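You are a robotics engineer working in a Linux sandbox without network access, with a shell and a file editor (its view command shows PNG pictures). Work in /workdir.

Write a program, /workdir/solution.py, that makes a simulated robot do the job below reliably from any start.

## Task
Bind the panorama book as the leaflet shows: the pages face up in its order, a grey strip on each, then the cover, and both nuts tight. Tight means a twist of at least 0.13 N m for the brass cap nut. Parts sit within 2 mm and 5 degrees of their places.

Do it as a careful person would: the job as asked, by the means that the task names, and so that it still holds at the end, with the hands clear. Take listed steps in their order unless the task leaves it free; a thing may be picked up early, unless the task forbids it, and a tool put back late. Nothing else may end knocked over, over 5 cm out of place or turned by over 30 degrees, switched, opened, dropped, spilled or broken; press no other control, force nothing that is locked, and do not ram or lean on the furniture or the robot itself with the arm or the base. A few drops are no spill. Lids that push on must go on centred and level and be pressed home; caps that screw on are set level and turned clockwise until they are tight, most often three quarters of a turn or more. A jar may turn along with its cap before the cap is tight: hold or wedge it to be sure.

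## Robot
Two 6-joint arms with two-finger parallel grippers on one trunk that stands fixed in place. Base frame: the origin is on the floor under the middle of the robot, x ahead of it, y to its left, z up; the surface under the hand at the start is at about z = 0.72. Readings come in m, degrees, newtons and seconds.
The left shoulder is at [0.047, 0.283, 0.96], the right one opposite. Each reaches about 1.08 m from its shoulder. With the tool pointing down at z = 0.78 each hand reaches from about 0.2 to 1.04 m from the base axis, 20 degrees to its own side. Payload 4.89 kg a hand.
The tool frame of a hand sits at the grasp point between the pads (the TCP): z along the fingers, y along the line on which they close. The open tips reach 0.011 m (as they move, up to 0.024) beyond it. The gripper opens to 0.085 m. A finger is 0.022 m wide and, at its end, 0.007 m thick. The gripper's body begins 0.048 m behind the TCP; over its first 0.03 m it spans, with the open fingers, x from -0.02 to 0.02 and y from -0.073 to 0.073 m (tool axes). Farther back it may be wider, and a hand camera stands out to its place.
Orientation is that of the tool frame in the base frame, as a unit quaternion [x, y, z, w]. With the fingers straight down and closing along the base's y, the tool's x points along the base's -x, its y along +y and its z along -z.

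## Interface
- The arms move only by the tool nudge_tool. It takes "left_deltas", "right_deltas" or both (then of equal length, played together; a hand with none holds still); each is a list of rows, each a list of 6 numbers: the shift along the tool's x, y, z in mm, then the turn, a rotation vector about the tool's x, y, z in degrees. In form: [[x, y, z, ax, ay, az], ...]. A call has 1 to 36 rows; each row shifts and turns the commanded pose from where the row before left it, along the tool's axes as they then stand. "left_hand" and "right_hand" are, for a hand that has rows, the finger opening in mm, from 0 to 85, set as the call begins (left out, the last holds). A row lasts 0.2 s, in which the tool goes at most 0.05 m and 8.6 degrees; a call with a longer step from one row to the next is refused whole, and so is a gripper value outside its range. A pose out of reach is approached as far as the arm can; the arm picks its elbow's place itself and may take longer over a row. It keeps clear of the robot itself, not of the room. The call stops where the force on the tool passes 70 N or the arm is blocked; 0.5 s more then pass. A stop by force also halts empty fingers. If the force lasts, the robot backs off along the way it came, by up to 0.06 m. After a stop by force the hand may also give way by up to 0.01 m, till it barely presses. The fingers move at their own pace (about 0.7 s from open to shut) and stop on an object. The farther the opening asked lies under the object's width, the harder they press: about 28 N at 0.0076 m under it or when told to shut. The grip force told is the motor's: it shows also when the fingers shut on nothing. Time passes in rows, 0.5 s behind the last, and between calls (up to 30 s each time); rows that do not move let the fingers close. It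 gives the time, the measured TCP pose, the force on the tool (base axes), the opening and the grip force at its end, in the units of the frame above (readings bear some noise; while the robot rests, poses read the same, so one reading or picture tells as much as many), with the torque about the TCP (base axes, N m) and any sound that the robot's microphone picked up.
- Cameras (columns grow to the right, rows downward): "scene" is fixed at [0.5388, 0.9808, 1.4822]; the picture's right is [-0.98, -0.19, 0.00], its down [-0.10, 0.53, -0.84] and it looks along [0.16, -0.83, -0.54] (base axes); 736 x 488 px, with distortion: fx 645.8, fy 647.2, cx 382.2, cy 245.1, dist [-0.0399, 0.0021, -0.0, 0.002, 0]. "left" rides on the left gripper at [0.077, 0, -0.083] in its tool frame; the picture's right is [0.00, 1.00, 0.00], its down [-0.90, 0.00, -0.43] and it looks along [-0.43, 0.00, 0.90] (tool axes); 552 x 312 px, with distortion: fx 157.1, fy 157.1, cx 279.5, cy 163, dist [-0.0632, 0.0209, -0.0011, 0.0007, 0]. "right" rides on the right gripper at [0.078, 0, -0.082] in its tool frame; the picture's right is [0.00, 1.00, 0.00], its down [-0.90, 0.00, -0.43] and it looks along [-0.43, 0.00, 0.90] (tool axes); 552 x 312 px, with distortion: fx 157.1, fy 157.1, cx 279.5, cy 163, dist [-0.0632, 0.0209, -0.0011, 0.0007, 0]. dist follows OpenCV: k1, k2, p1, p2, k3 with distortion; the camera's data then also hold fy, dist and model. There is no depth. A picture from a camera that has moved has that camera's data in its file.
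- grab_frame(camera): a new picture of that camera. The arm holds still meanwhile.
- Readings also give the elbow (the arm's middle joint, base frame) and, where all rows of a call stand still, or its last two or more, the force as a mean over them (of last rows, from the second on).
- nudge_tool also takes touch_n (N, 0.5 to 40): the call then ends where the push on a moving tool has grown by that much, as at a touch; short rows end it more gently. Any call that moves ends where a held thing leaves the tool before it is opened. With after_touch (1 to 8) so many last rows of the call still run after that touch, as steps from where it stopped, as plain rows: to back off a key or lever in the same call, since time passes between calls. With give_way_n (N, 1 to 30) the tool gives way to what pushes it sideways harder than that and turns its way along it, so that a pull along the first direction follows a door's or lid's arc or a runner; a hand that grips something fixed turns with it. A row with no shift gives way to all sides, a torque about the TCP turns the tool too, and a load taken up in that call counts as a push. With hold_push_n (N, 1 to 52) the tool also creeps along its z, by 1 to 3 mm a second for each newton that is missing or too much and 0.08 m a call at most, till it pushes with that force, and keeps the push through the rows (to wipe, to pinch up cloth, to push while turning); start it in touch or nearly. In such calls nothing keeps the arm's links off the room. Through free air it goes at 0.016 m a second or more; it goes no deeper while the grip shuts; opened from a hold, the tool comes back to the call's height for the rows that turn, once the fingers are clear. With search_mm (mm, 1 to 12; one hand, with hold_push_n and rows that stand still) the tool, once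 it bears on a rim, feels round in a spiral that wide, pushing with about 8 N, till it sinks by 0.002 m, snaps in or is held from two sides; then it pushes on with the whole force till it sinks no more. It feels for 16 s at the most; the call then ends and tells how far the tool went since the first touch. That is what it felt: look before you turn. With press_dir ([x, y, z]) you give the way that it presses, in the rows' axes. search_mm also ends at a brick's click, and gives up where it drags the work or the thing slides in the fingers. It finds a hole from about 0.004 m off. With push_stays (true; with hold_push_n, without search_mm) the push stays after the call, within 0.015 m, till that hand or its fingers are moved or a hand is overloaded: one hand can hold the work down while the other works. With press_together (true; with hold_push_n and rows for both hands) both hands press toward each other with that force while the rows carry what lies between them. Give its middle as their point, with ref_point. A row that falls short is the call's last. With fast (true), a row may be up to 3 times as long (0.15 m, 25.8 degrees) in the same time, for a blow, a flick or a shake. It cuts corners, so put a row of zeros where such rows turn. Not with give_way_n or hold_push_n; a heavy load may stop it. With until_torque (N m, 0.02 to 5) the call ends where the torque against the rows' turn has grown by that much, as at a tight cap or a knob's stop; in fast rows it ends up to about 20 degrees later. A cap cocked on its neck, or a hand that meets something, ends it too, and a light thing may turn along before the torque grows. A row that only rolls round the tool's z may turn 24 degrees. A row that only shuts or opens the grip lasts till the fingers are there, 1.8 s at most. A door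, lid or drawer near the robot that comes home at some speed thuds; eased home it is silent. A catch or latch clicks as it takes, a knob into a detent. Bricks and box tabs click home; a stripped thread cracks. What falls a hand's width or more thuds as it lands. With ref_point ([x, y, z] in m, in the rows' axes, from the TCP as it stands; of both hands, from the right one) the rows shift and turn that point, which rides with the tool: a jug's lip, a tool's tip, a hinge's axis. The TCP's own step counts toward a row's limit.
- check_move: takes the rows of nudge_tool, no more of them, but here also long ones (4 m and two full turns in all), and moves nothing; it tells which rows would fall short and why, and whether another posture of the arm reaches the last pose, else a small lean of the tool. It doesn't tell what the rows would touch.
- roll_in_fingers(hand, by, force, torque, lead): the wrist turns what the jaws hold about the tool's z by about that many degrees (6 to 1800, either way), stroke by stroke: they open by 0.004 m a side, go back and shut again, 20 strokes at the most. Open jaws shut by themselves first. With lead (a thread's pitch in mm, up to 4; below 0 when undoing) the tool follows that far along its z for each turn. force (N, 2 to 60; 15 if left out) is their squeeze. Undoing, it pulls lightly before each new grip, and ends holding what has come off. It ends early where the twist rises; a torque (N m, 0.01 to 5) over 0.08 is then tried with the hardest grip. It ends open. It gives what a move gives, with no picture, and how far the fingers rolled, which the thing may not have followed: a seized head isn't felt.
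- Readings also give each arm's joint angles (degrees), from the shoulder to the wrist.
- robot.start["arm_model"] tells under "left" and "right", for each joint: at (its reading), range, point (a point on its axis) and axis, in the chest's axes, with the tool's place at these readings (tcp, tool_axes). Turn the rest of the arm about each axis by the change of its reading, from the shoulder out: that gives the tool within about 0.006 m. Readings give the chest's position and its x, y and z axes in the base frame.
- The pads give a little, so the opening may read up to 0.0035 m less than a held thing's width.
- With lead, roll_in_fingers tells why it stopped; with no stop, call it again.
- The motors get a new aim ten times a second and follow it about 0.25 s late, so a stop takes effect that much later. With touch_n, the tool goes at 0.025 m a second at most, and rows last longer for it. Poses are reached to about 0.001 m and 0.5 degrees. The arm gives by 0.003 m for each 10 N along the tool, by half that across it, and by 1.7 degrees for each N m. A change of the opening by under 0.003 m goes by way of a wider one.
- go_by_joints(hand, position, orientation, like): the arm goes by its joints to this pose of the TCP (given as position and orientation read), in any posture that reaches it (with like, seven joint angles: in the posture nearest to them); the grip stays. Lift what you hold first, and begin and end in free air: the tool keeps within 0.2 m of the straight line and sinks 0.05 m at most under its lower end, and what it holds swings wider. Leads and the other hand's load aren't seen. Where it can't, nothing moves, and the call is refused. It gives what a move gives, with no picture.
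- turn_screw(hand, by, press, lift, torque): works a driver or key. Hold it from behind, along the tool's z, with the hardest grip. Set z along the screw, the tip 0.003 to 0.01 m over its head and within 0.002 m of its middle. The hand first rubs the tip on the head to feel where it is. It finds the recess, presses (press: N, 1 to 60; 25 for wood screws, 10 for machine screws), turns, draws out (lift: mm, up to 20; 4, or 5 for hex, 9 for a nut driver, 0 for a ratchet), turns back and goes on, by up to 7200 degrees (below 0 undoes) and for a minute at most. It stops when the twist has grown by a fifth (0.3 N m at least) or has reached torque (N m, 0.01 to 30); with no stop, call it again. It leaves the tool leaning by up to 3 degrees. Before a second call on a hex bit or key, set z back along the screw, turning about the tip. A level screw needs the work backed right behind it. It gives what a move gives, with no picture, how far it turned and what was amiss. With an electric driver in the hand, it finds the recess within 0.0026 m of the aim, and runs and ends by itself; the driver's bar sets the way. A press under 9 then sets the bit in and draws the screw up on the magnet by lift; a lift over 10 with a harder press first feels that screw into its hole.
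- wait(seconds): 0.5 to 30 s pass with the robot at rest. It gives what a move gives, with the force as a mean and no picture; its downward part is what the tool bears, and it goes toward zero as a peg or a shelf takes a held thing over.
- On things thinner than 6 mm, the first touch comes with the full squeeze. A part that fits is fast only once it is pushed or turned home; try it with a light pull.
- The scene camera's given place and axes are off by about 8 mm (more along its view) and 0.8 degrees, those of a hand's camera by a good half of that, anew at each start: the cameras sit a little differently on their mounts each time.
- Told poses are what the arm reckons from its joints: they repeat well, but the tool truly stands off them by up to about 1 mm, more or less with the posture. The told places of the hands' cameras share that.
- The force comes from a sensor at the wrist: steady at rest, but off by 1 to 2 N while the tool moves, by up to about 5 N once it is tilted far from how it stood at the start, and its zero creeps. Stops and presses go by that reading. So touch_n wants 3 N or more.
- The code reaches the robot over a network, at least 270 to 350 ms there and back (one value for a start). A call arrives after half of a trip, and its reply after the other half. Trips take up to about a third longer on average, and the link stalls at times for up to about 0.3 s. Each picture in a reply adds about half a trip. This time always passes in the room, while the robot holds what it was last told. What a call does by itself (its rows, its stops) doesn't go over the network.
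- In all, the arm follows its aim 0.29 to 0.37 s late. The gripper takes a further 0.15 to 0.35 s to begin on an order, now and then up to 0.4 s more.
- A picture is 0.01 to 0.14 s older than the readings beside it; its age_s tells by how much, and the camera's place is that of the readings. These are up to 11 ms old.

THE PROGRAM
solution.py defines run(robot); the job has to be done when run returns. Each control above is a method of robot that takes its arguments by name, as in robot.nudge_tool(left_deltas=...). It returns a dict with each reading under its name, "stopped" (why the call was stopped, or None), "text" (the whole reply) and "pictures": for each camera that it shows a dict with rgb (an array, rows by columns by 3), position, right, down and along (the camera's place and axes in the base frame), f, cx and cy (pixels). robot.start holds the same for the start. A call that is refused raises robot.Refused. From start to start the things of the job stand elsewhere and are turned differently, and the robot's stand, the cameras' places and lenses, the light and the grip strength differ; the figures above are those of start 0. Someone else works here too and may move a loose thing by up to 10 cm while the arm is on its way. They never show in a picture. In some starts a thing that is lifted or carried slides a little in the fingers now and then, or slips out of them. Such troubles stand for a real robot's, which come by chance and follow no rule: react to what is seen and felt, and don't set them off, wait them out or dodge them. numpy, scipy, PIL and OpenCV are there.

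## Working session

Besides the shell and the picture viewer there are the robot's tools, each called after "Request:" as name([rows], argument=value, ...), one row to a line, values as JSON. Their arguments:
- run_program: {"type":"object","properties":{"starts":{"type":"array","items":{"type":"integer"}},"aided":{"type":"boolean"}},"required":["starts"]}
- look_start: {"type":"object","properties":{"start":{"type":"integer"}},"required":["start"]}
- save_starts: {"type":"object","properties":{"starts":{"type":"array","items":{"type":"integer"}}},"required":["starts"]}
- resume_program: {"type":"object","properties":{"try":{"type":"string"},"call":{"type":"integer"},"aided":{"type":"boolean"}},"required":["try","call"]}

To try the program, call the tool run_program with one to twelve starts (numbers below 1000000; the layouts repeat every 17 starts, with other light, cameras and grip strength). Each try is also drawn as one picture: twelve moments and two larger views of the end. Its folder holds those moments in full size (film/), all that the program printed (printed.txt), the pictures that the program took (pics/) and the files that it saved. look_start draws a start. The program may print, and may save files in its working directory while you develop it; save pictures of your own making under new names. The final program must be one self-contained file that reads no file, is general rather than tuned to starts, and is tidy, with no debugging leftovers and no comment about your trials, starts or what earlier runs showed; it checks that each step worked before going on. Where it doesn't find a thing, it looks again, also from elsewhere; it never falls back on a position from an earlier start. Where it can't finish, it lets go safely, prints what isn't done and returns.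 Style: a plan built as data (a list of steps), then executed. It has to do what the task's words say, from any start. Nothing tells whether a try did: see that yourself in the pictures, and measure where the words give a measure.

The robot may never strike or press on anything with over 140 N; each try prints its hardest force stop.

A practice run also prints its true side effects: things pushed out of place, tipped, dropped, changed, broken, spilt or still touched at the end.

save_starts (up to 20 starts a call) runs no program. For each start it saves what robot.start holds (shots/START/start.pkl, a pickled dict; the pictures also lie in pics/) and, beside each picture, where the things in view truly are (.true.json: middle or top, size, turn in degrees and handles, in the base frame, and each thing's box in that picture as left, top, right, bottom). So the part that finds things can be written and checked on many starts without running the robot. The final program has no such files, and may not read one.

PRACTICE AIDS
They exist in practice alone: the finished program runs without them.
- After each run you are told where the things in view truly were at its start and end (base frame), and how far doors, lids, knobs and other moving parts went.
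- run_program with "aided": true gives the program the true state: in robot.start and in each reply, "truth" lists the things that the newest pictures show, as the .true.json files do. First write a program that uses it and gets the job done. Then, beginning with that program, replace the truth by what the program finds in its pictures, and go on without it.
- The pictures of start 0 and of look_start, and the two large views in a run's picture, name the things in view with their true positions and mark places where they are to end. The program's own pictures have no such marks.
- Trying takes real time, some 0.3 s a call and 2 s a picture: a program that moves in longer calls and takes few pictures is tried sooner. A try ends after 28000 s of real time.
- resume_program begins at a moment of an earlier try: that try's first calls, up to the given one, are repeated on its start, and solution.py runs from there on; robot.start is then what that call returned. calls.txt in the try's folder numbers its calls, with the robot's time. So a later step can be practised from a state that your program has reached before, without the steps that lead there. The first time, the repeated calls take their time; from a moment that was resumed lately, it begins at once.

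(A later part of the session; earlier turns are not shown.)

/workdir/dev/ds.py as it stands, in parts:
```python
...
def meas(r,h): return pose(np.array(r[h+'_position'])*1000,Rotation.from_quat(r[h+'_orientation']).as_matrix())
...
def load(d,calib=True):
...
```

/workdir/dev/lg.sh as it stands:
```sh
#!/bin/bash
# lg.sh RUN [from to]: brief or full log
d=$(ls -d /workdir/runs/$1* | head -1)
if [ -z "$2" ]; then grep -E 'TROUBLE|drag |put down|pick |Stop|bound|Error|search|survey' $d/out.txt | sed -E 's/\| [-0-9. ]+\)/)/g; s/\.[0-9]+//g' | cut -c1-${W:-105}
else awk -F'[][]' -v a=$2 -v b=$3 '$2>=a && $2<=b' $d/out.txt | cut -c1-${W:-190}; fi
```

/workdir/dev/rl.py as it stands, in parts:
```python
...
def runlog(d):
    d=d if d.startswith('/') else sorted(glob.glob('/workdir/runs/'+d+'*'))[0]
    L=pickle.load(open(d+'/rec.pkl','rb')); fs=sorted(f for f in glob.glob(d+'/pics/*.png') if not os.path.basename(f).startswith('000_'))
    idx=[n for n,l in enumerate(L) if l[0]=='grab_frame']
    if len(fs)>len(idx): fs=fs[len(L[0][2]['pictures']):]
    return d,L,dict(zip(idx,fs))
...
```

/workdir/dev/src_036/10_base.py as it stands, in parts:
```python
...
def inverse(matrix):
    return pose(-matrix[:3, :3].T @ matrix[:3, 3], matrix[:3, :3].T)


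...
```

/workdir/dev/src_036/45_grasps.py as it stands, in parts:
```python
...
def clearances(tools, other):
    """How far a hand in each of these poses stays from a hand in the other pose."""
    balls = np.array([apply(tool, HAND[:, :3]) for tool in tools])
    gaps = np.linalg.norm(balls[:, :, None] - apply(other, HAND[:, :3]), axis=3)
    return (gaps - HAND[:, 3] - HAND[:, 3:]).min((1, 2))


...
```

```bash
cd /workdir/dev; python3 rl.py truth 036_start66 215 218 223 231 233 235 237 241 244; python3 rl.py calls 036_start66 211 244;  python3 rl.py show 036_start66 215 218 231 233 237 241
```

```text
211 [('red', 839, -50, 744, -90, 0), ('strip', 678, 84, 722, 173, 0), ('yello', 840, -50, 749, -90, 0), ('strip', 850, -145, 753, 111, 1), ('green', 839, -50, 755, -90, 0), ('strip', 860, -51, 775, 90, 1), ('blue', 866, -252, 739, 59, 25), ('strip', 860, -50, 750, 90, 0), ('purpl', 649, 196, 740, 90, 0), ('strip', 860, -50, 745, 90, 0), ('cover', 653, -290, 739, -93, 0), ('nut', 953, -221, 726, 81, 0), ('nut', 887, 82, 726, 25, 0), ('book', 840, -50, 757, -90, 0)]
218 [('red', 839, -50, 744, -90, 0), ('strip', 678, 84, 722, 173, 0), ('yello', 839, -50, 749, -90, 0), ('strip', 850, -145, 754, 112, 1), ('green', 839, -50, 755, -90, 0), ('strip', 859, -50, 756, 90, 0), ('blue', 866, -252, 739, 59, 25), ('strip', 859, -50, 750, 90, 0), ('purpl', 649, 196, 740, 90, 0), ('strip', 860, -50, 745, 90, 0), ('cover', 653, -290, 739, -93, 0), ('nut', 953, -221, 726, 81, 0), ('nut', 887, 82, 726, 25, 0), ('book', 840, -50, 757, -90, 0)]
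223 [('red', 839, -50, 744, -90, 0), ('strip', 678, 84, 722, 173, 0), ('yello', 839, -50, 749, -90, 0), ('strip', 850, -145, 754, 112, 1), ('green', 839, -50, 755, -90, 0), ('strip', 859, -50, 756, 90, 0), ('blue', 866, -252, 739, 59, 25), ('strip', 859, -50, 750, 90, 0), ('purpl', 649, 196, 740, 90, 0), ('strip', 860, -50, 745, 90, 0), ('cover', 653, -290, 739, -93, 0), ('nut', 953, -221, 726, 81, 0), ('nut', 887, 82, 726, 25, 0), ('book', 840, -50, 757, -90, 0)]
231 [('red', 839, -50, 744, -90, 0), ('strip', 678, 84, 722, 173, 0), ('yello', 839, -50, 749, -90, 0), ('strip', 850, -145, 769, 112, 4), ('green', 839, -50, 761, -90, 6), ('strip', 859, -50, 762, 90, 6), ('blue', 866, -252, 764, 59, 25), ('strip', 859, -50, 750, 90, 0), ('purpl', 649, 196, 740, 90, 0), ('strip', 860, -50, 745, 90, 0), ('cover', 653, -290, 739, -93, 0), ('nut', 953, -221, 726, 81, 0), ('nut', 887, 82, 726, 25, 0), ('book', 840, -50, 757, -90, 0)]
233 [('red', 878, -54, 741, -57, 11), ('strip', 678, 84, 722, 173, 0), ('yello', 879, -54, 746, -57, 11), ('strip', 939, -129, 737, 144, 12), ('green', 880, -55, 751, -58, 11), ('strip', 896, -44, 749, 123, 11), ('blue', 841, -50, 792, -90, 0), ('strip', 895, -43, 744, 123, 11), ('purpl', 649, 196, 740, 90, 0), ('strip', 894, -43, 739, 123, 11), ('cover', 653, -290, 739, -93, 0), ('nut', 953, -221, 726, 81, 0), ('nut', 887, 82, 726, 25, 0), ('book', 880, -55, 754, -57, 11)]
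235 [('red', 878, -54, 741, -57, 11), ('strip', 678, 84, 722, 173, 0), ('yello', 879, -54, 746, -57, 11), ('strip', 939, -129, 737, 144, 12), ('green', 880, -55, 751, -58, 11), ('strip', 896, -44, 749, 123, 11), ('blue', 840, -50, 785, -90, 0), ('strip', 895, -43, 744, 123, 11), ('purpl', 649, 196, 740, 90, 0), ('strip', 894, -43, 739, 123, 11), ('cover', 653, -290, 739, -93, 0), ('nut', 953, -221, 726, 81, 0), ('nut', 887, 82, 726, 25, 0), ('book', 880, -55, 754, -57, 11)]
237 [('red', 878, -54, 741, -57, 11), ('strip', 678, 84, 722, 173, 0), ('yello', 879, -54, 746, -57, 11), ('strip', 939, -129, 737, 144, 12), ('green', 880, -55, 751, -58, 11), ('strip', 896, -44, 749, 123, 11), ('blue', 840, -50, 777, -90, 0), ('strip', 895, -43, 744, 123, 11), ('purpl', 649, 196, 740, 90, 0), ('strip', 894, -43, 739, 123, 11), ('cover', 653, -290, 739, -93, 0), ('nut', 953, -221, 726, 81, 0), ('nut', 887, 82, 726, 25, 0), ('book', 880, -55, 754, -57, 11)]
237 [('red', 878, -54, 741, -57, 11), ('strip', 678, 84, 722, 173, 0), ('yello', 879, -54, 746, -57, 11), ('strip', 939, -129, 737, 144, 12), ('green', 880, -55, 751, -58, 11), ('strip', 896, -44, 749, 123, 11), ('blue', 840, -50, 777, -90, 0), ('strip', 895, -43, 744, 123, 11), ('purpl', 649, 196, 740, 90, 0), ('strip', 894, -43, 739, 123, 11), ('cover', 653, -290, 739, -93, 0), ('nut', 953, -221, 726, 81, 0), ('nut', 887, 82, 726, 25, 0), ('book', 880, -55, 754, -57, 11)]
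244 [('red', 879, -55, 740, -57, 11), ('strip', 678, 84, 722, 173, 0), ('yello', 880, -55, 746, -57, 11), ('strip', 941, -129, 738, 144, 11), ('green', 881, -56, 751, -57, 11), ('strip', 898, -45, 749, 123, 11), ('blue', 842, -53, 762, -90, 19), ('strip', 897, -44, 744, 123, 11), ('purpl', 649, 196, 740, 90, 0), ('strip', 896, -44, 738, 123, 11), ('cover', 653, -290, 739, -93, 0), ('nut', 953, -221, 726, 81, 0), ('nut', 887, 82, 726, 25, 0), ('book', 881, -55, 754, -57, 11)]
211 look left
212 nudge l 12 [ 2.2  0.1 14.   0.   0.   0. ] {'touch_n': 3.5} t478.6 [859.7 -52.5 782.8] w16.0 g15 [-0.1, -0.3, 2.1] 
213 nudge l 1 [0. 0. 0. 0. 0. 0.] {'left_hand': 25.0} t480.2 [859.8 -52.3 782.5] w25.3 g0 [0.7, 0.1, 2.1] 
214 nudge l 4 [ -4.6  -0.2 -29.6   0.    0.    0. ] {} t482.1 [859.3 -52.6 811.7] w25.3 g0 [-0.3, -0.2, -0.5] 
215 nudge l 28 [ -26.5   38.2  -28.4   -2.4   -5.7 -179.3] {'left_hand': 85.0} t489.5 [902.7   9.  835.6] w85.3 g0 [0.1, -1.2, -0.8] 
216 look left
217 nudge l 6 [  0.3 110.1  -0.2   0.   -0.1  -0.1] {'left_hand': 85.0} t492.2 [793.3   8.3 819.3] w85.3 g0 [0.5, -0.4, -0.3] 
218 look left
219 nudge l 19 [-220.2  535.9 -251.5   -8.7    2.2   89.8] {} t500.0 [ 499.8  599.5 1020.8] w85.3 g0 [0.2, -0.4, -0.3] 
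220 nudge r 17 [-479.5  211.4  202.8    0.     0.   -57.2] {'right_hand': 85.0} t504.5 [ 849.5 -178.7  820.2] w84.8 g0 [0.2, -0.4, 0.2] 
221 look right
222 nudge r 6 [   0.1 -109.5    1.    -0.1    0.1   -0.1] {'right_hand': 85.0} t507.2 [ 941.3 -238.7  819.6] w84.8 g0 [-0.3, -0.1, 0.1] 
223 look right
224 nudge r 7 [ 70.4  30.6  43.5 -24.7  -3.2   0.5] {'right_hand': 66.0} t513.4 [ 872.2 -276.3  780.5] w66.0 g0 [-0.5, 0.6, 0.0] 
225 look right
226 nudge r 2 [ 0.1  0.2  7.8 -0.  -0.   0. ] {} t515.5 [ 869.5 -274.3  773.2] w66.0 g0 [-0.4, 0.7, 0.0] 
227 nudge r 16 [ 0.   0.  24.4  0.   0.   0. ] {'touch_n': 3.5} t519.8 [ 861.9 -267.1  751.8] w66.0 g0 [-1.0, 0.5, 1.6] 
228 nudge r 2 [ 0.   0.  -4.9  0.   0.   0. ] {} t521.2 [ 863.6 -268.6  755.1] w66.0 g0 [-0.5, 0.7, -0.1] 
229 nudge r 1 [0. 0. 0. 0. 0. 0.] {'right_hand': 50.5} t523.0 [ 863.6 -268.6  755.3] w56.0 g14 [-0.4, 0.8, -0.4] 
230 nudge r 6 [ -1.3  10.4 -22.7   0.    0.    0. ] {} t525.2 [ 863.7 -268.6  779.8] w56.0 g14 [-0.4, 0.9, -0.8] 
231 look right
232 nudge r 24 [ 54.5 179.7  -1.4  13.2 -18.4 148.1] {} t531.7 [840.5 -33.5 808.4] w56.0 g14 [0.2, -0.3, -0.3] 
233 look right
234 nudge r 2 [ 1.  -0.7  6.9 -0.2 -0.3 -0.1] {} t533.7 [839.8 -33.4 801. ] w56.0 g14 [0.4, -0.1, 0.0] 
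235 look right
236 nudge r 9 [1.1 0.  7.9 0.  0.  0. ] {'touch_n': 3.5} t537.1 [839.7 -33.6 793.4] w56.0 g14 [0.5, -0.3, 0.1] 
237 look right
238 nudge r 11 [ 1.9  0.1 13.8  0.   0.   0. ] {'touch_n': 3.5} t540.9 [840.  -34.5 779.3] w56.0 g14 [0.2, -0.3, 0.7] 
239 nudge r 1 [0. 0. 0. 0. 0. 0.] {'right_hand': 65.0} t542.5 [840.1 -34.7 779.4] w65.5 g0 [0.4, -0.4, -0.1] 
240 nudge r 4 [ -4.1  -0.1 -29.7   0.    0.    0. ] {} t544.4 [839.9 -33.8 808.9] w65.5 g0 [0.4, -0.4, -0.4] 
241 nudge r 6 [-70.8 -54.9 -21.9  -0.2   7.9   0. ] {'right_hand': 85.0} t547.2 [ 784.7 -102.6  838.1] w85.3 g0 [0.1, -0.5, -0.4] 
242 look right
243 nudge r 6 [ -0.  109.9   0.1   0.    0.   -0. ] {'right_hand': 85.0} t550.0 [ 894.8 -103.   837.7] w85.3 g0 [0.0, -0.5, 0.0] 
244 look right
```

View /workdir/v/a.png

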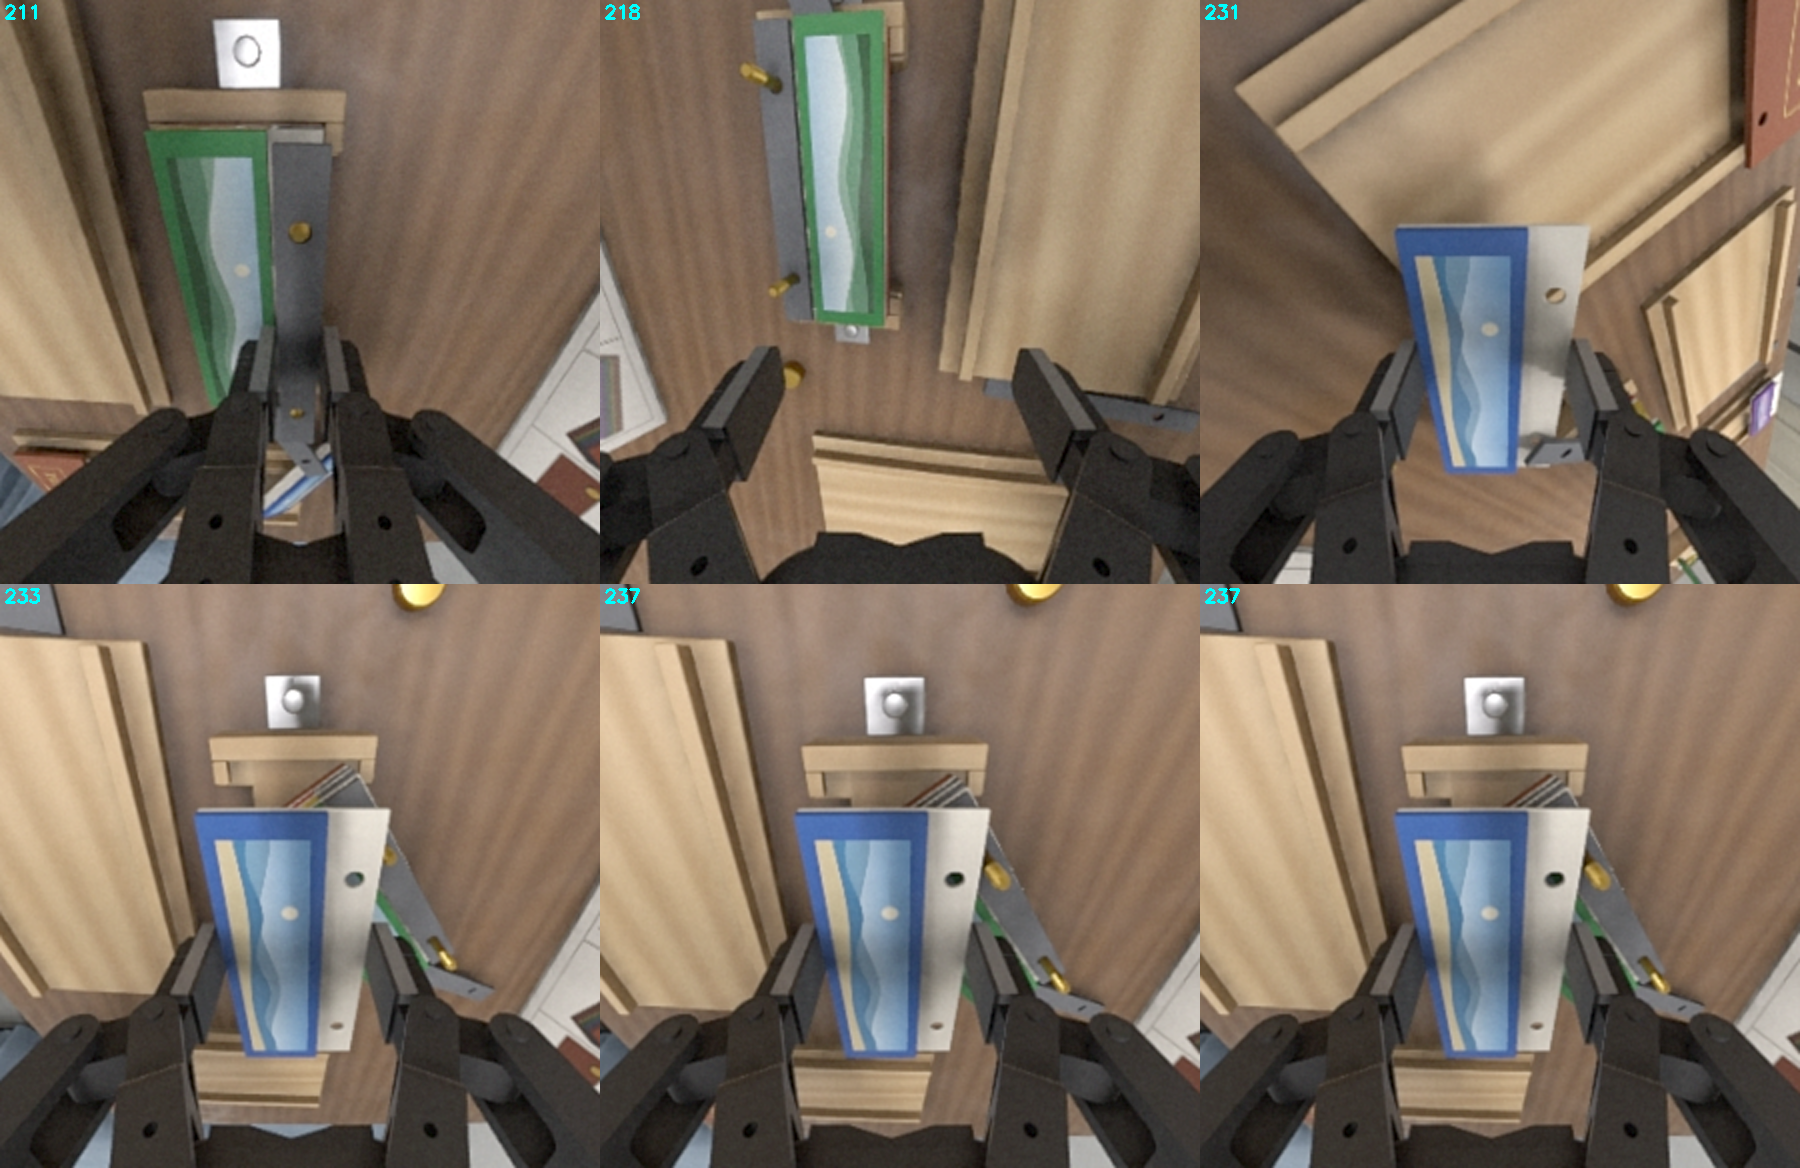

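```bash
cd /workdir/dev; ./lg.sh 036_start68 160 420 | grep -v "held\|home\|wedged?" | cut -c1-170 | head -150
```

```text
[161]   down False [[-0.3, 0.1, -7.4], [-0.5, 0.1, -7.5]] [ 0.3 -0.4  0.4]
[162]   seated False 31.2 (0.1 0.1 -30.5 | -0.2 0.1 0.1) [ 0.4 -0.8  1. ]
[168]   seat [ 0.6 90.   1.6] 0.79
[168]   seat [0.7 0.1 1.6] 0.79
[168] == step thread green
[168]   moves [('gre', 136, 'l', 'g', 0.9), ('gre', 136, 'r', 'g', 8.0)]
[172] inspect l green [912. 136. 734.] -> [([912.1, 135.4, 734.0], 12, 0.89)]
[172]   moves [('gre', 135, 'l', 'g', 0.0), ('gre', 135, 'r', 'g', 8.0)]
[172] pick green left (911.6 135.6 731.3 | 9.0 8.7 48.4) 0.89 cost 2.1 w 56/66 True (-37.7 1.6 20.7 | -5.0 -8.0 0.3)
[174]   last look (0.7 0.6 0.0 | -0.0 -0.0 0.1) 1.00 0.87
[176]   touch (-0.2 -0.5 3.0 | 0.2 -0.0 0.2) growth 2.4
[177]   press (-0.1 -0.5 3.3 | 0.0 0.0 0.2) [ 0.2 -0.1  5. ] short -0.6
[178]   grip 56.2 20.6 (-0.5 0.8 0.1 | -0.3 0.1 0.4) [-0.1  1.7  4.8]
[192]   down False [[-0.2, -0.4, -8.4], [-0.5, -0.4, -8.4]] [0.3 0.  0.2]
[193]   seated False 26.9 (0.3 0.4 -26.6 | 0.5 0.1 -0.1) [ 0.1 -0.4  0.4]
[199]   seat [0.3 0.8 1.1] 0.85
[199] == step thread strip
[199]   moves [('str', -76, 'l', 'g', 4.2), ('str', -76, 'r', 'g', 4.2)]
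[203] inspect l strip [827. -77. 754.] -> [([826.7, -76.9, 754.2], 0, 0.58)]
[203]   moves [('str', -76, 'l', 'g', 3.2), ('str', -76, 'r', 'g', 4.2)]
[203] pick strip left (826.7 -76.9 752.5 | 0.0 0.0 132.7) 0.58 cost 4.2 w 16/26 True (61.5 2.0 24.5 | 24.9 7.7 177.4)
[205]   last look (-0.8 -0.4 0.0 | 0.0 0.0 0.2) 1.00 0.53
[208]   no touch (-0.2 0.3 1.4 | -0.2 -0.2 0.2) growth 0.5
[209]   grip 16.0 20.8 (-0.3 0.5 0.8 | -0.4 -0.2 0.2) [ 0.6 -1.2  3.1]
[210]   brace (836.9 -107.2 783.2 | -110.4 110.4 29.6) (45.0 -4.0 22.0 | -173.8 0.2 46.6) [43.]
[213]   draw [-0.46 -0.89  0.  ] [21.7 35. ] [ 0.9 -0.7  1.2] 0.03
[214]     2 [6.1 6.3] 0.43 0.0 [-0.6 -3.1 -1.5] 16.3 [-11.6, -3.8, 33.9] None
[215]     3 [16.   3.2] -0.03 3.4 [-1.  -5.7 -1.3] 16.3 [-9.7, -4.6, 33.1] None
[216]     4 [20.3  8.9] 0.38 3.2 [-2.  -8.1 -1.5] 16.3 [-11.2, -5.8, 34.8] None
[217]     5 [17.8  6.5] 0.11 6.2 [ -3.1 -10.8  -1.6] 16.3 [-10.7, -5.9, 34.8] None
[218]     6 [21.8  9.9] 0.20 7.1 [ -4.1 -13.1  -1.6] 16.0 [-11.1, -6.2, 34.9] None
[219]     7 [17.6 10.7] 0.35 8.7 [ -5.1 -15.6  -1.4] 16.3 [-11.6, -5.9, 34.5] None
[220]     8 [19.6  7.9] 0.11 11.5 [ -6.2 -18.5  -1.6] 16.3 [-11.3, -5.8, 34.8] None
[221]     9 [20.5 10.6] 0.40 12.0 [ -7.2 -21.3  -1.4] 16.3 [-10.8, -5.7, 34.6] None
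[222]     10 [21.  10.8] 0.53 12.0 [ -7.2 -23.1  -1.6] 16.3 [-10.9, -5.7, 34.7] None
[223]     11 [18.2  6.4] 0.59 12.0 [ -7.3 -24.   -1.5] 16.3 [-10.6, -5.6, 34.4] None
[224]     12 [22.3  4.2] 0.47 12.0 [ -6.5 -24.   -1.3] 16.7 [-10.5, -5.7, 34.2] None
[225]     13 [20.1  3.6] 0.46 12.0 [ -6.1 -24.3  -1.3] 16.3 [-10.2, -5.8, 34.0] None
[227]     15 [21.6  5.8] 0.51 12.0 [ -5.2 -25.5  -1.4] 16.3 [-10.4, -5.7, 34.5] None
[232]     20 [17.1  5.5] 0.44 12.0 [ -3.3 -27.9  -1.3] 16.3 [-11.1, -5.4, 35.4] None
[237]     25 [19.8  5. ] 0.41 12.0 [ -0.9 -30.6  -1. ] 16.7 [-9.0, -4.5, 34.0] None
[242]     30 [21.2  5.7] 0.45 12.0 [  1.3 -33.3  -0.7] 16.3 [-9.5, -4.7, 34.4] None
[247]     35 [18.8  5.5] 0.40 12.0 [  3.3 -35.8  -0.4] 16.3 [-9.6, -4.9, 34.4] None
[252]     40 [19.8  7.5] 0.47 12.0 [  5.3 -38.9  -0.6] 16.3 [-9.1, -5.2, 34.3] None
[257]     45 [25.   4.9] 0.46 12.0 [  7.  -41.2  -0.4] 16.3 [-7.7, -4.8, 33.5] None
[262]     50 [20.9  3.9] 0.46 12.0 [  7.9 -42.8  -0.1] 16.3 [-8.2, -4.7, 33.2] None
[267]     55 [21.5  3.6] 0.44 12.0 [  8.  -43.4  -0.1] 16.3 [-7.9, -4.8, 33.6] None
[272]     60 [20.5  5.8] 0.41 12.0 [  8.  -44.4   0.1] 16.3 [-8.3, -5.2, 34.4] None
[277]     65 [22.7  6.5] 0.47 12.0 [  8.5 -45.4   0.3] 16.3 [-8.0, -5.1, 34.1] None
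[282]     70 [20.8  7.6] 0.47 12.0 [  8.6 -46.4   0.1] 16.3 [-7.4, -4.5, 34.3] None
[287]     75 [21.   7.6] 0.47 12.0 [  9.1 -48.    0.3] 16.3 [-7.4, -4.0, 33.8] None
[292]     80 [21.1  5.6] 0.44 12.0 [  8.9 -49.    0.4] 16.3 [-7.2, -3.6, 33.5] None
[297]     85 [20.9  5.3] 0.45 12.0 [  9.2 -50.5   0.6] 16.3 [-7.4, -4.1, 34.1] None
[302]     90 [21.1  5.5] 0.44 12.0 [  9.4 -52.1   0.7] 16.3 [-7.2, -3.6, 33.8] None
[307]     95 [21.3  3.5] 0.43 12.0 [  9.3 -53.6   0.6] 16.3 [-7.5, -3.3, 33.8] None
[312]     100 [24.6  4.5] 0.47 12.0 [  9.4 -55.6   0.6] 16.3 [-7.2, -3.4, 33.9] None
[317]     105 [25.5  5.4] 0.47 12.0 [  9.7 -57.1   0.8] 16.3 [-7.4, -3.1, 34.0] None
[322]     110 [22.4  4.8] 0.46 12.0 [  9.9 -58.    0.8] 16.3 [-7.5, -3.5, 34.2] None
[327]     115 [21.6  6.4] 0.46 12.0 [  9.7 -59.2   1. ] 16.3 [-7.0, -3.7, 34.3] None
[332]     120 [19.6  4.1] 0.41 12.0 [  9.9 -60.2   0.9] 16.3 [-7.0, -3.1, 34.1] None
[337]     125 [20.9  6.8] 0.46 12.0 [  9.7 -61.5   1. ] 16.3 [-7.0, -3.6, 34.4] None
[342]     130 [20.3  6.5] 0.47 12.0 [  9.9 -63.    1. ] 16.3 [-6.5, -3.4, 34.7] None
[347]     135 [17.8  5.9] 0.42 12.0 [  9.9 -63.9   1.2] 16.3 [-6.7, -2.3, 34.7] None
[352]     140 [20.   6.5] 0.42 12.0 [ 10.  -65.3   1.3] 16.3 [-6.1, -3.1, 34.7] None
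[357]     145 [18.9  8. ] 0.40 12.0 [ 10.2 -67.7   1.3] 16.3 [-6.4, -3.1, 34.7] None
[362]     150 [21.7  8.5] 0.45 12.0 [ 10.3 -69.5   1.3] 16.3 [-5.7, -2.9, 34.3] None
[367]     155 [15.7 -2.4] -0.28 12.0 [ 11.  -84.3   5. ] 0.0 [7.7, -11.0, 33.2] None
[370] TROUBLE the left arm stopped: fell short
[372]   moves [('str', -115, 'r', 'g', 0.3), ('str', -152, 'r', 'g', 0.4), ('str', 55, 'l', 'g', 0.5), ('str', 55, 'r', 'g', 0.6)]
[373] TROUBLE the left arm stopped: stopped in row 4 (right hand): the force on the tool passed its limit at 70 N (the readings are from after the stop); the commanded po
[374]   moves [('str', -115, 'r', 'g', 0.3), ('str', -152, 'r', 'g', 0.4), ('str', 55, 'l', 'g', 0.5), ('str', 55, 'r', 'g', 0.6)]
[375] TROUBLE the left arm stopped: fell short
[376]   moves [('str', -115, 'r', 'g', 0.3), ('str', -152, 'r', 'g', 0.4), ('str', 55, 'l', 'g', 0.5), ('str', 55, 'r', 'g', 0.6)]
[380] inspect r strip [ 734. -115.  738.] -> [([734.5, -115.4, 738.8], 0, 0.86)]
[380]   moves [('str', -132, 'r', 'g', 1.6)]
[384] inspect r strip [ 850. -132.  749.] -> [([845.1, -132.5, 754.2], 0, 0.75)]
[384]   moves [('str', -132, 'r', 'g', -0.6)]
[384] pick strip right (845.1 -132.5 752.5 | 0.0 0.0 151.9) 0.75 cost 0.4 w 16/26 True (-18.3 0.0 25.1 | -0.0 -8.0 -0.0)
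[386]   last look (-1.1 -0.2 0.0 | 0.0 0.0 -0.1) 1.00 0.70
[388]   touch (-0.6 0.5 1.8 | 0.2 -0.1 -0.2) growth 0.5
[389]   press (-0.5 0.5 2.2 | 0.3 -0.1 -0.2) [-3.   0.   3.6] short -1.7
[390]   grip 16.0 20.8 (-0.7 0.3 2.2 | 0.3 -0.0 -0.1) [-1.   0.4  2.9]
[391]   brace (836.8 -42.0 783.3 | 116.4 116.4 -20.5) (0.0 -4.0 20.3 | 0.2 160.0 -0.0) [29.]
[394]   draw [-0.8 -0.6  0. ] [24. 35.] [-2.   1.  -0.2] -0.01
[395]     2 [8.1 7.9] -0.44 -0.2 [-3.2 -1.9  0.5] 16.0 [-7.6, -0.3, 36.1] None
[396]     3 [14.  5.] -0.33 -3.7 [-6.7 -3.   0.7] 16.0 [-6.4, 0.4, 35.7] None
[397]     4 [19.4  4.5] -0.30 -6.3 [-9.7 -3.5  0.6] 16.0 [-6.8, 1.3, 36.5] None
[398]     5 [19.9  4.8] -0.30 -8.7 [-12.9  -4.4   0.7] 16.0 [-7.0, 1.3, 36.6] None
[399]     6 [19.1  3.2] -0.29 -11.1 [-15.4  -4.7   0.8] 16.0 [-7.0, 1.6, 36.7] None
[400]     7 [19.5  5.6] -0.36 -12.0 [-17.7  -4.6   0.7] 16.0 [-7.7, 2.6, 35.1] None
[401]     8 [21.6  8.2] -0.46 -12.0 [-19.9  -4.1   0.8] 16.0 [-7.6, 2.7, 34.9] None
[402]     9 [19.5  7.3] -0.40 -12.0 [-21.2  -3.7   0.5] 16.0 [-7.0, 2.5, 34.9] None
[403]     10 [20.6  6.3] -0.38 -12.0 [-23.   -2.6   0.8] 16.0 [-7.1, 2.6, 35.0] None
[404]     11 [20.1  7.2] -0.42 -12.0 [-24.5  -2.1   0.7] 16.0 [-7.0, 2.5, 35.0] None
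[405]     12 [20.8  7.4] -0.42 -12.0 [-26.3  -1.8   0.7] 16.0 [-7.0, 2.6, 35.0] None
[406]     13 [20.3  6.4] -0.38 -12.0 [-27.9  -1.1   0.9] 16.0 [-7.0, 2.4, 34.7] None
[408]     15 [22.2  7.9] -0.43 -12.0 [-31.4   0.1   0.9] 16.0 [-7.2, 2.6, 35.0] None
[413]     20 [ 7. -4.] -0.10 -12.0 [-45.    3.3   1.3] 16.0 [-5.1, 2.7, 34.1] None
[414]     probe [ 1.9 -2.6]
[420] put down strip (678.0 -142.4 737.0 | 0.0 0.0 -1.2) roll -3 cost 2.9 (0.0 0.0 -0.0 | -0.0 0.0 -0.0)
```

```bash
cd /workdir/dev; python3 rl.py calls 036_start68 364 380; python3 - <<'E'
from rl import *
d,L,P=runlog('036_start68')
for n in (366,367,368,369,370,371,372,373,374,375): print(n,L[n][2]['left_position'],L[n][2]['right_position'],L[n][2]['left_wrist_force'],L[n][2]['right_wrist_force'],L[n][2]['text'].split('\n')[-1][:200])
E
python3 rl.py truth 036_start68 205 378 384; python3 rl.py calls 036_start62 628 633; python3 rl.py calls 036_start74 208 214; ./lg.sh 036_start74 195 215
```

```text
364 nudge l 31 [-1.3 -0.6  0.3  0.   0.   0. ] {} t1569.6 [ 795.9 -104.6  777.8] w16.3 g35 [-12.0, 17.3, 4.8] 
365 nudge l 31 [-0.3 -0.5  0.   0.   0.   0. ] {} t1576.8 [ 795.9 -105.9  777.7] w16.3 g36 [-12.9, 15.2, 5.0] 
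366 nudge l 32 [-0.5 -3.4 -0.2  0.   0.   0. ] {} t1584.2 [ 796.4 -107.9  778.2] w16.3 g36 [-4.0, 14.7, 4.5] 
367 nudge l 33 [-3.7 -2.3  0.9  0.   0.   0. ] {} t1591.8 [ 796.  -117.9  781.6] w0.0 g26 [-13.1, 6.7, 9.5] 
368 nudge l 3 [ 0.2 -0.7 -6.5  0.1 -1.9  0.7] {} t1593.5 [ 795.6 -117.3  782.1] w0.0 g26 [-1.9, 3.1, -0.4] 
369 nudge l 1 [0. 0. 0. 0. 0. 0.] {'left_hand': 26.244160269084734} t1596.2 [ 795.3 -115.9  781.9] w25.8 g0 [-0.9, 2.7, 1.0] 
370 nudge l 4 [ -8.3   2.1 -23.5   0.    0.    0. ] {} t1598.0 [ 793.6 -115.9  797.7] w25.8 g0 [-7.9, 7.4, -13.4] 
371 nudge r 5 [-15.3  -0.1 -25.8   0.    0.    0. ] {} t1600.0 [ 841.3 -112.2  792.9] w0.0 g29 [13.5, -12.2, -2.6] 
372 nudge l 5 [ -9.5   2.8 -28.3   0.    0.    0. ] {} t1602.0 [ 793.2 -115.3  825.7] w25.8 g0 [-13.9, 10.1, -15.1] 
373 nudge l 21 [ 450.3  570.4 -281.7   -0.8   18.9  -37.1] {} t1604.9 [ 780.4 -107.1  886.2] w25.8 g0 [3.3, -0.6, 3.6] stopped in row 4 (right hand): the force on the tool passed 
374 nudge r 5 [-15.5   0.7 -25.7   0.    0.    0. ] {} t1607.0 [ 840.2 -111.4  836.8] w0.0 g29 [-3.4, -1.4, 0.0] 
375 nudge l 20 [ 452.4  565.2 -219.    -0.6   18.2  -36.4] {} t1613.4 [ 509.5  593.9 1011.2] w25.8 g0 [0.9, -0.9, 0.6] 
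376 nudge r 5 [-15.4   1.5 -25.7   0.    0.    0. ] {} t1615.4 [ 840.3 -111.4  866.3] w0.0 g30 [-4.3, -0.8, -0.6] 
377 nudge r 10 [14.9 27.8 51.6 11.6 28.2 33.9] {'right_hand': 85.0} t1620.9 [ 809.9 -102.7  815.3] w85.1 g0 [-1.6, 0.3, 1.3] 
378 look right
379 nudge r 6 [  0.5 110.4  -0.3  -0.1   0.   -0. ] {'right_hand': 85.0} t1623.8 [717.7 -41.9 815. ] w85.1 g0 [-1.2, 1.6, 0.9] 
380 look right
366 [0.7964, -0.1079, 0.7782] [0.8417, -0.1107, 0.7826] [-4.0, 14.7, 4.5] [-2.1, -5.3, 36.5] chest axes: [[1.0, 0.0, 0.0012], [0.0, 1.0, -0.0004], [-0.0012, 0.0004, 1.0]]
367 [0.796, -0.1179, 0.7816] [0.8429, -0.113, 0.7824] [-13.1, 6.7, 9.5] [7.7, -11.0, 33.2] chest axes: [[1.0, 0.0, 0.0013], [0.0, 1.0, -0.0001], [-0.0013, 0.0001, 1.0]]
368 [0.7956, -0.1173, 0.7821] [0.8425, -0.1126, 0.7825] [-1.9, 3.1, -0.4] [3.2, -10.8, 36.4] chest axes: [[1.0, 0.0, 0.0009], [0.0, 1.0, 0.0], [-0.0009, 0.0, 1.0]]
369 [0.7953, -0.1159, 0.7819] [0.8418, -0.1119, 0.7824] [-0.9, 2.7, 1.0] [-0.6, -9.5, 35.8] chest axes: [[1.0, 0.0, 0.001], [0.0, 1.0, 0.0], [-0.001, 0.0, 1.0]]
370 [0.7936, -0.1159, 0.7977] [0.8423, -0.1121, 0.7826] [-7.9, 7.4, -13.4] [7.8, -8.2, 36.0] chest axes: [[1.0, 0.0, 0.0006], [0.0, 1.0, -0.0001], [-0.0006, 0.0001, 1.0]]
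371 [0.7935, -0.1173, 0.8074] [0.8413, -0.1122, 0.7929] [-15.2, 9.8, 3.5] [13.5, -12.2, -2.6] chest axes: [[1.0, 0.0, 0.0], [0.0, 1.0, 0.0], [0.0, 0.0, 1.0]]
372 [0.7932, -0.1153, 0.8257] [0.8412, -0.1129, 0.8023] [-13.9, 10.1, -15.1] [10.3, -12.8, 15.6] chest axes: [[1.0, 0.0, 0.0], [0.0, 1.0, 0.0], [0.0, 0.0, 1.0]]
373 [0.7804, -0.1071, 0.8862] [0.8388, -0.1089, 0.7895] [3.3, -0.6, 3.6] [-4.2, -2.8, -5.0] stopped in row 4 (right hand): the force on the tool passed its limit at 70 N (the readings are from after the stop); the commanded pose is now the measured one
374 [0.7816, -0.1147, 0.8692] [0.8402, -0.1114, 0.8368] [1.5, -1.1, 0.6] [-3.4, -1.4, 0.0] stops so far: 1, the hardest at 70 N
375 [0.5095, 0.5939, 1.0112] [0.8404, -0.1112, 0.8366] [0.9, -0.9, 0.6] [-3.0, -1.2, -0.3] stops so far: 1, the hardest at 70 N
205 [('red', 840, -50, 744, -90, 0), ('strip', 666, 55, 728, -18, 12), ('yello', 840, -51, 749, -90, 0), ('strip', 827, -78, 755, 132, 0), ('green', 840, -50, 755, -90, 0), ('strip', 860, -51, 745, -90, 0), ('blue', 903, -306, 733, 75, 20), ('strip', 860, -51, 750, 90, 0), ('purpl', 724, 275, 732, -174, 20), ('strip', 733, -116, 739, -124, 0), ('cover', 665, -355, 737, 79, 6), ('nut', 920, -115, 726, -41, 0), ('nut', 898, -4, 726, 76, 0), ('book', 840, -50, 757, -90, 0)]
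378 [('red', 840, -50, 744, -90, 0), ('strip', 666, 55, 728, -18, 12), ('yello', 839, -51, 749, -90, 0), ('strip', 845, -133, 754, 152, 0), ('green', 839, -51, 755, -89, 0), ('strip', 859, -50, 745, -90, 0), ('blue', 903, -306, 733, 75, 20), ('strip', 859, -51, 750, 90, 0), ('purpl', 724, 275, 732, -174, 20), ('strip', 733, -116, 739, -124, 0), ('cover', 665, -355, 737, 79, 6), ('nut', 920, -115, 726, -41, 0), ('nut', 898, -4, 726, 76, 0), ('book', 839, -50, 757, -90, 0)]
384 [('red', 840, -50, 744, -90, 0), ('strip', 666, 55, 728, -18, 12), ('yello', 839, -51, 749, -90, 0), ('strip', 845, -133, 754, 152, 0), ('green', 839, -51, 755, -89, 0), ('strip', 859, -50, 745, -90, 0), ('blue', 903, -306, 733, 75, 20), ('strip', 859, -51, 750, 90, 0), ('purpl', 724, 275, 732, -174, 20), ('strip', 733, -116, 739, -124, 0), ('cover', 665, -355, 737, 79, 6), ('nut', 920, -115, 726, -41, 0), ('nut', 898, -4, 726, 76, 0), ('book', 839, -50, 757, -90, 0)]
628 nudge r 2 [ 0.5 -0.4 -0.2 -0.1 -0.1  0.6] {} t1460.1 [859.9 -94.8 800.7] w26.8 g0 [0.2, 0.4, 0.8] 
629 nudge r 1 [0. 0. 0. 0. 0. 0.] {'right_hand': 0.0} t1461.9 [859.9 -94.9 800.8] w17.9 g42 [0.4, -0.1, 0.5] 
630 nudge r 25 [ 0.  0.  0.  0.  0. 60.] {'until_torque': 0.15} t1463.1 [860.1 -94.8 800.8] w17.9 g42 [1.1, 0.6, 1.0] stopped in row 3 (right hand): the torque grew by the amount
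631 nudge r 1 [0. 0. 0. 0. 0. 0.] {'right_hand': 27.0} t1464.7 [860.1 -94.8 800.7] w26.8 g0 [0.4, 0.3, 0.7] 
632 nudge r 4 [  0.   -0.1 -25.    0.    0.    0. ] {} t1466.6 [859.3 -95.3 825.9] w26.8 g0 [0.3, 0.4, 0.4] 
633 nudge r 26 [ 319.6  226.2 -195.1   -0.1    0.1  171.4] {} t1472.8 [ 507.6 -605.1 1021.3] w26.8 g0 [0.8, 0.4, 0.6] 
208 nudge l 2 [ 0.5 -2.3  1.3 -3.4 -0.1 -0.2] {} t500.3 [858.6 -50.9 807.1] w16.5 g21 [0.1, -0.4, 0.1] 
209 look left
210 nudge l 2 [ 0.8 -3.6  2.1 -3.3 -0.  -0.2] {} t502.0 [858.8 -49.9 807. ] w16.5 g21 [0.0, -0.3, -0.1] 
211 look left
212 nudge l 2 [ 1.  -3.7  1.2 -2.8 -0.2 -0.1] {} t503.8 [858.8 -49.9 807.1] w16.5 g21 [0.4, -0.5, -0.1] 
213 nudge l 6 [  0.5   7.6 -29.8   0.    0.    0. ] {} t505.9 [852.1 -46.9 837.6] w16.5 g20 [0.4, -0.4, -0.7] 
214 nudge l 36 [ 37.9 -27.8  -4.9  -2.5  -2.4 262.5] {} t514.5 [709.1 -46.5 837.9] w16.5 g20 [0.3, 0.1, -0.2] 
[195] inspect l strip [868. 111. 726.] -> [([867.1, 111.5, 725.9], 9, 0.95)]
[195]   moves [('str', 111, 'l', 'g', -0.9), ('str', 111, 'r', 'g', 0.9), ('str', -475, 'r', 'g', 1.3), ('str', -463, 'r', 'g', 10.3)]
[195] pick strip left (867.0 111.8 724.2 | 2.6 -12.8 165.1) 0.95 cost 0.3 w 16/26 True (1.8 -0.0 24.7 | -12.6 -0.0 179.6)
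[197]   last look (0.2 0.1 -0.0 | 0.0 0.0 -0.1) 1.00 0.94
[199]   touch (0.1 -0.8 1.2 | -0.0 -0.2 0.2) growth 0.5
[200]   press (0.1 -0.8 1.3 | 0.1 -0.2 0.2) [-0.5  0.4  4.6] short -0.8
[201]   grip 16.5 20.6 (-0.1 -1.3 1.3 | -0.2 -0.2 0.3) [ 0.  -1.6  3.5]
[203]     held (0.3 0.1 0.4 | 0.3 -0.7 -0.5) (0.4 0.3 1.0 | 4.6 -1.5 -0.5) met 39 42 0.85
[205]     held (0.1 -0.1 -0.4 | 0.6 -0.1 -0.5) (0.1 0.3 -0.3 | 6.2 -0.4 -0.5) met 36 41 0.78
[205]     home [[0.6, 0.9, 5.2], [0.9, 0.9, 4.7]]
[207]     held (0.0 0.2 0.2 | 0.5 0.0 0.2) (0.0 0.4 0.4 | 3.4 -0.3 0.2) met 39 39 0.78
[207]     home [[-0.8, 0.8, 1.7], [-0.2, 0.8, 1.8]]
[209]     held (0.2 0.1 0.3 | 0.5 -0.0 0.1) (0.2 0.3 0.3 | 2.9 -0.1 0.2) met 32 33 0.79
[209]     home [[-2.0, 1.3, 2.0], [-1.6, 1.3, 2.0]]
[211]     held (0.7 0.2 0.8 | 0.4 -0.1 0.2) (1.0 1.0 3.4 | -2.6 -2.4 1.0) met 28 25 0.77
[211]     home [[-2.5, 1.5, 1.4], [-1.9, 1.5, 1.7]]
[212] TROUBLE the left arm stopped: fell short
[213] put down strip (704.7 -48.4 737.0 | 0.0 0.0 0.6) roll 7 cost 3.3 (-0.0 -0.0 0.0 | 0.0 0.0 -0.0)
```

```bash
cd /workdir/dev; python3 - <<'E'
from rl import *
d,L,P=runlog('036_start68')
for n in (213,230,260,300,330,350,360,362,363,364,365,366,367,368,369,370,371,372,394,400,413,414):
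    r=L[n][2]; a,b=meas(r,'left'),meas(r,'right'); print(n,clearances([a],b).round(1),r['left_wrist_force'],r['right_wrist_force'],r['left_gripper_width'])
r=L[366][2]; a,b=meas(r,'left'),meas(r,'right'); print(a.round(2),b.round(2)); print(inverse(a)@b); print(inverse(b)@a)
print(r['left_elbow'],r['right_elbow'],r['left_joint angles'],r['right_joint angles'])
import glob
for d in sorted(glob.glob('/workdir/runs/030*')+glob.glob('/workdir/runs/036*')):
    L=pickle.load(open(d+'/rec.pkl','rb')); c=[(clearances([meas(l[2],'left')],meas(l[2],'right'))[0],n) for n,l in enumerate(L) if 'left_position' in l[2]]
    if min(c)[0]<100: print(d[-14:],min(c),len([1 for x in c if x[0]<100]))
E
ls ../runs/036_start68/film
```

```text
213 [44.1] [4.3, -1.7, 0.5] [-13.6, -1.7, 34.2] 0.016
230 [15.4] [-13.2, 17.2, 1.3] [-10.4, -5.1, 34.7] 0.0163
260 [-3.6] [-13.8, 16.1, 2.7] [-8.2, -4.8, 33.3] 0.0163
300 [-9.1] [-14.7, 18.5, 5.6] [-7.0, -3.8, 33.9] 0.0163
330 [-12.4] [-14.9, 12.9, 4.6] [-7.0, -2.9, 34.3] 0.0163
350 [-14.] [-13.6, 18.9, 5.8] [-5.9, -2.9, 34.2] 0.0163
360 [-14.8] [-13.5, 18.3, 5.8] [-6.0, -3.2, 34.3] 0.0163
362 [-15.] [-11.5, 19.1, 7.4] [-5.7, -2.9, 34.3] 0.0163
363 [-15.2] [-9.8, 16.5, 6.3] [-6.1, -2.9, 34.5] 0.0163
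364 [-15.8] [-12.0, 17.3, 4.8] [-5.8, -2.6, 34.8] 0.0163
365 [-15.] [-12.9, 15.2, 5.0] [0.4, -4.9, 34.3] 0.0163
366 [-13.9] [-4.0, 14.7, 4.5] [-2.1, -5.3, 36.5] 0.0163
367 [-9.7] [-13.1, 6.7, 9.5] [7.7, -11.0, 33.2] 0.0
368 [-10.4] [-1.9, 3.1, -0.4] [3.2, -10.8, 36.4] 0.0
369 [-10.6] [-0.9, 2.7, 1.0] [-0.6, -9.5, 35.8] 0.0258
370 [-16.3] [-7.9, 7.4, -13.4] [7.8, -8.2, 36.0] 0.0258
371 [-16.5] [-15.2, 9.8, 3.5] [13.5, -12.2, -2.6] 0.0258
372 [-17.8] [-13.9, 10.1, -15.1] [10.3, -12.8, 15.6] 0.0258
394 [29.] [-8.3, 2.0, 33.9] [1.0, 0.7, -2.2] 0.0
400 [39.8] [-7.7, 2.6, 35.1] [16.5, -7.3, -5.5] 0.0
413 [31.7] [-5.1, 2.7, 34.1] [0.8, -6.6, -0.5] 0.0
414 [31.8] [-3.6, 1.8, 33.9] [-2.2, -2.2, -0.6] 0.0
[[  -0.77    0.57    0.28  796.4 ]
 [   0.57    0.82   -0.08 -107.9 ]
 [  -0.28    0.1    -0.96  778.2 ]
 [   0.      0.      0.      1.  ]] [[   0.01   -1.      0.01  841.7 ]
 [  -0.86    0.      0.51 -110.7 ]
 [  -0.51   -0.01   -0.86  782.6 ]
 [   0.      0.      0.      1.  ]]
[[ -0.35   0.78   0.52 -37.89]
 [ -0.75  -0.57   0.34  23.75]
 [  0.56  -0.27   0.79   8.89]
 [  0.     0.     0.     1.  ]]
[[-0.35 -0.75  0.56 -0.46]
 [ 0.78 -0.57 -0.27 45.36]
 [ 0.52  0.34  0.79  4.63]
 [ 0.    0.    0.    1.  ]]
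[0.3921, 0.2352, 1.1488] [0.4161, -0.3898, 1.1911] [28.1, 63.5, 0.0, 52.1, 132.4, 93.6, -7.9] [3.7, 57.1, 0.0, 64.6, 124.8, 59.4, -85.6]
ns/030_start47 (np.float64(15.953399695232818), 222) 23
ns/030_start49 (np.float64(59.72754673202297), 219) 77
ns/030_start51 (np.float64(18.700722709825072), 416) 175
ns/030_start58 (np.float64(17.35260332399747), 161) 42
ns/036_start64 (np.float64(24.97120782890015), 238) 25
ns/036_start68 (np.float64(-17.824437578981573), 372) 189
00_0s.png
01_53s.png
02_144s.png
03_237s.png
04_380s.png
05_606s.png
06_947s.png
07_1178s.png
08_1468s.png
09_1817s.png
10_2355s.png
11_2812s.png
```

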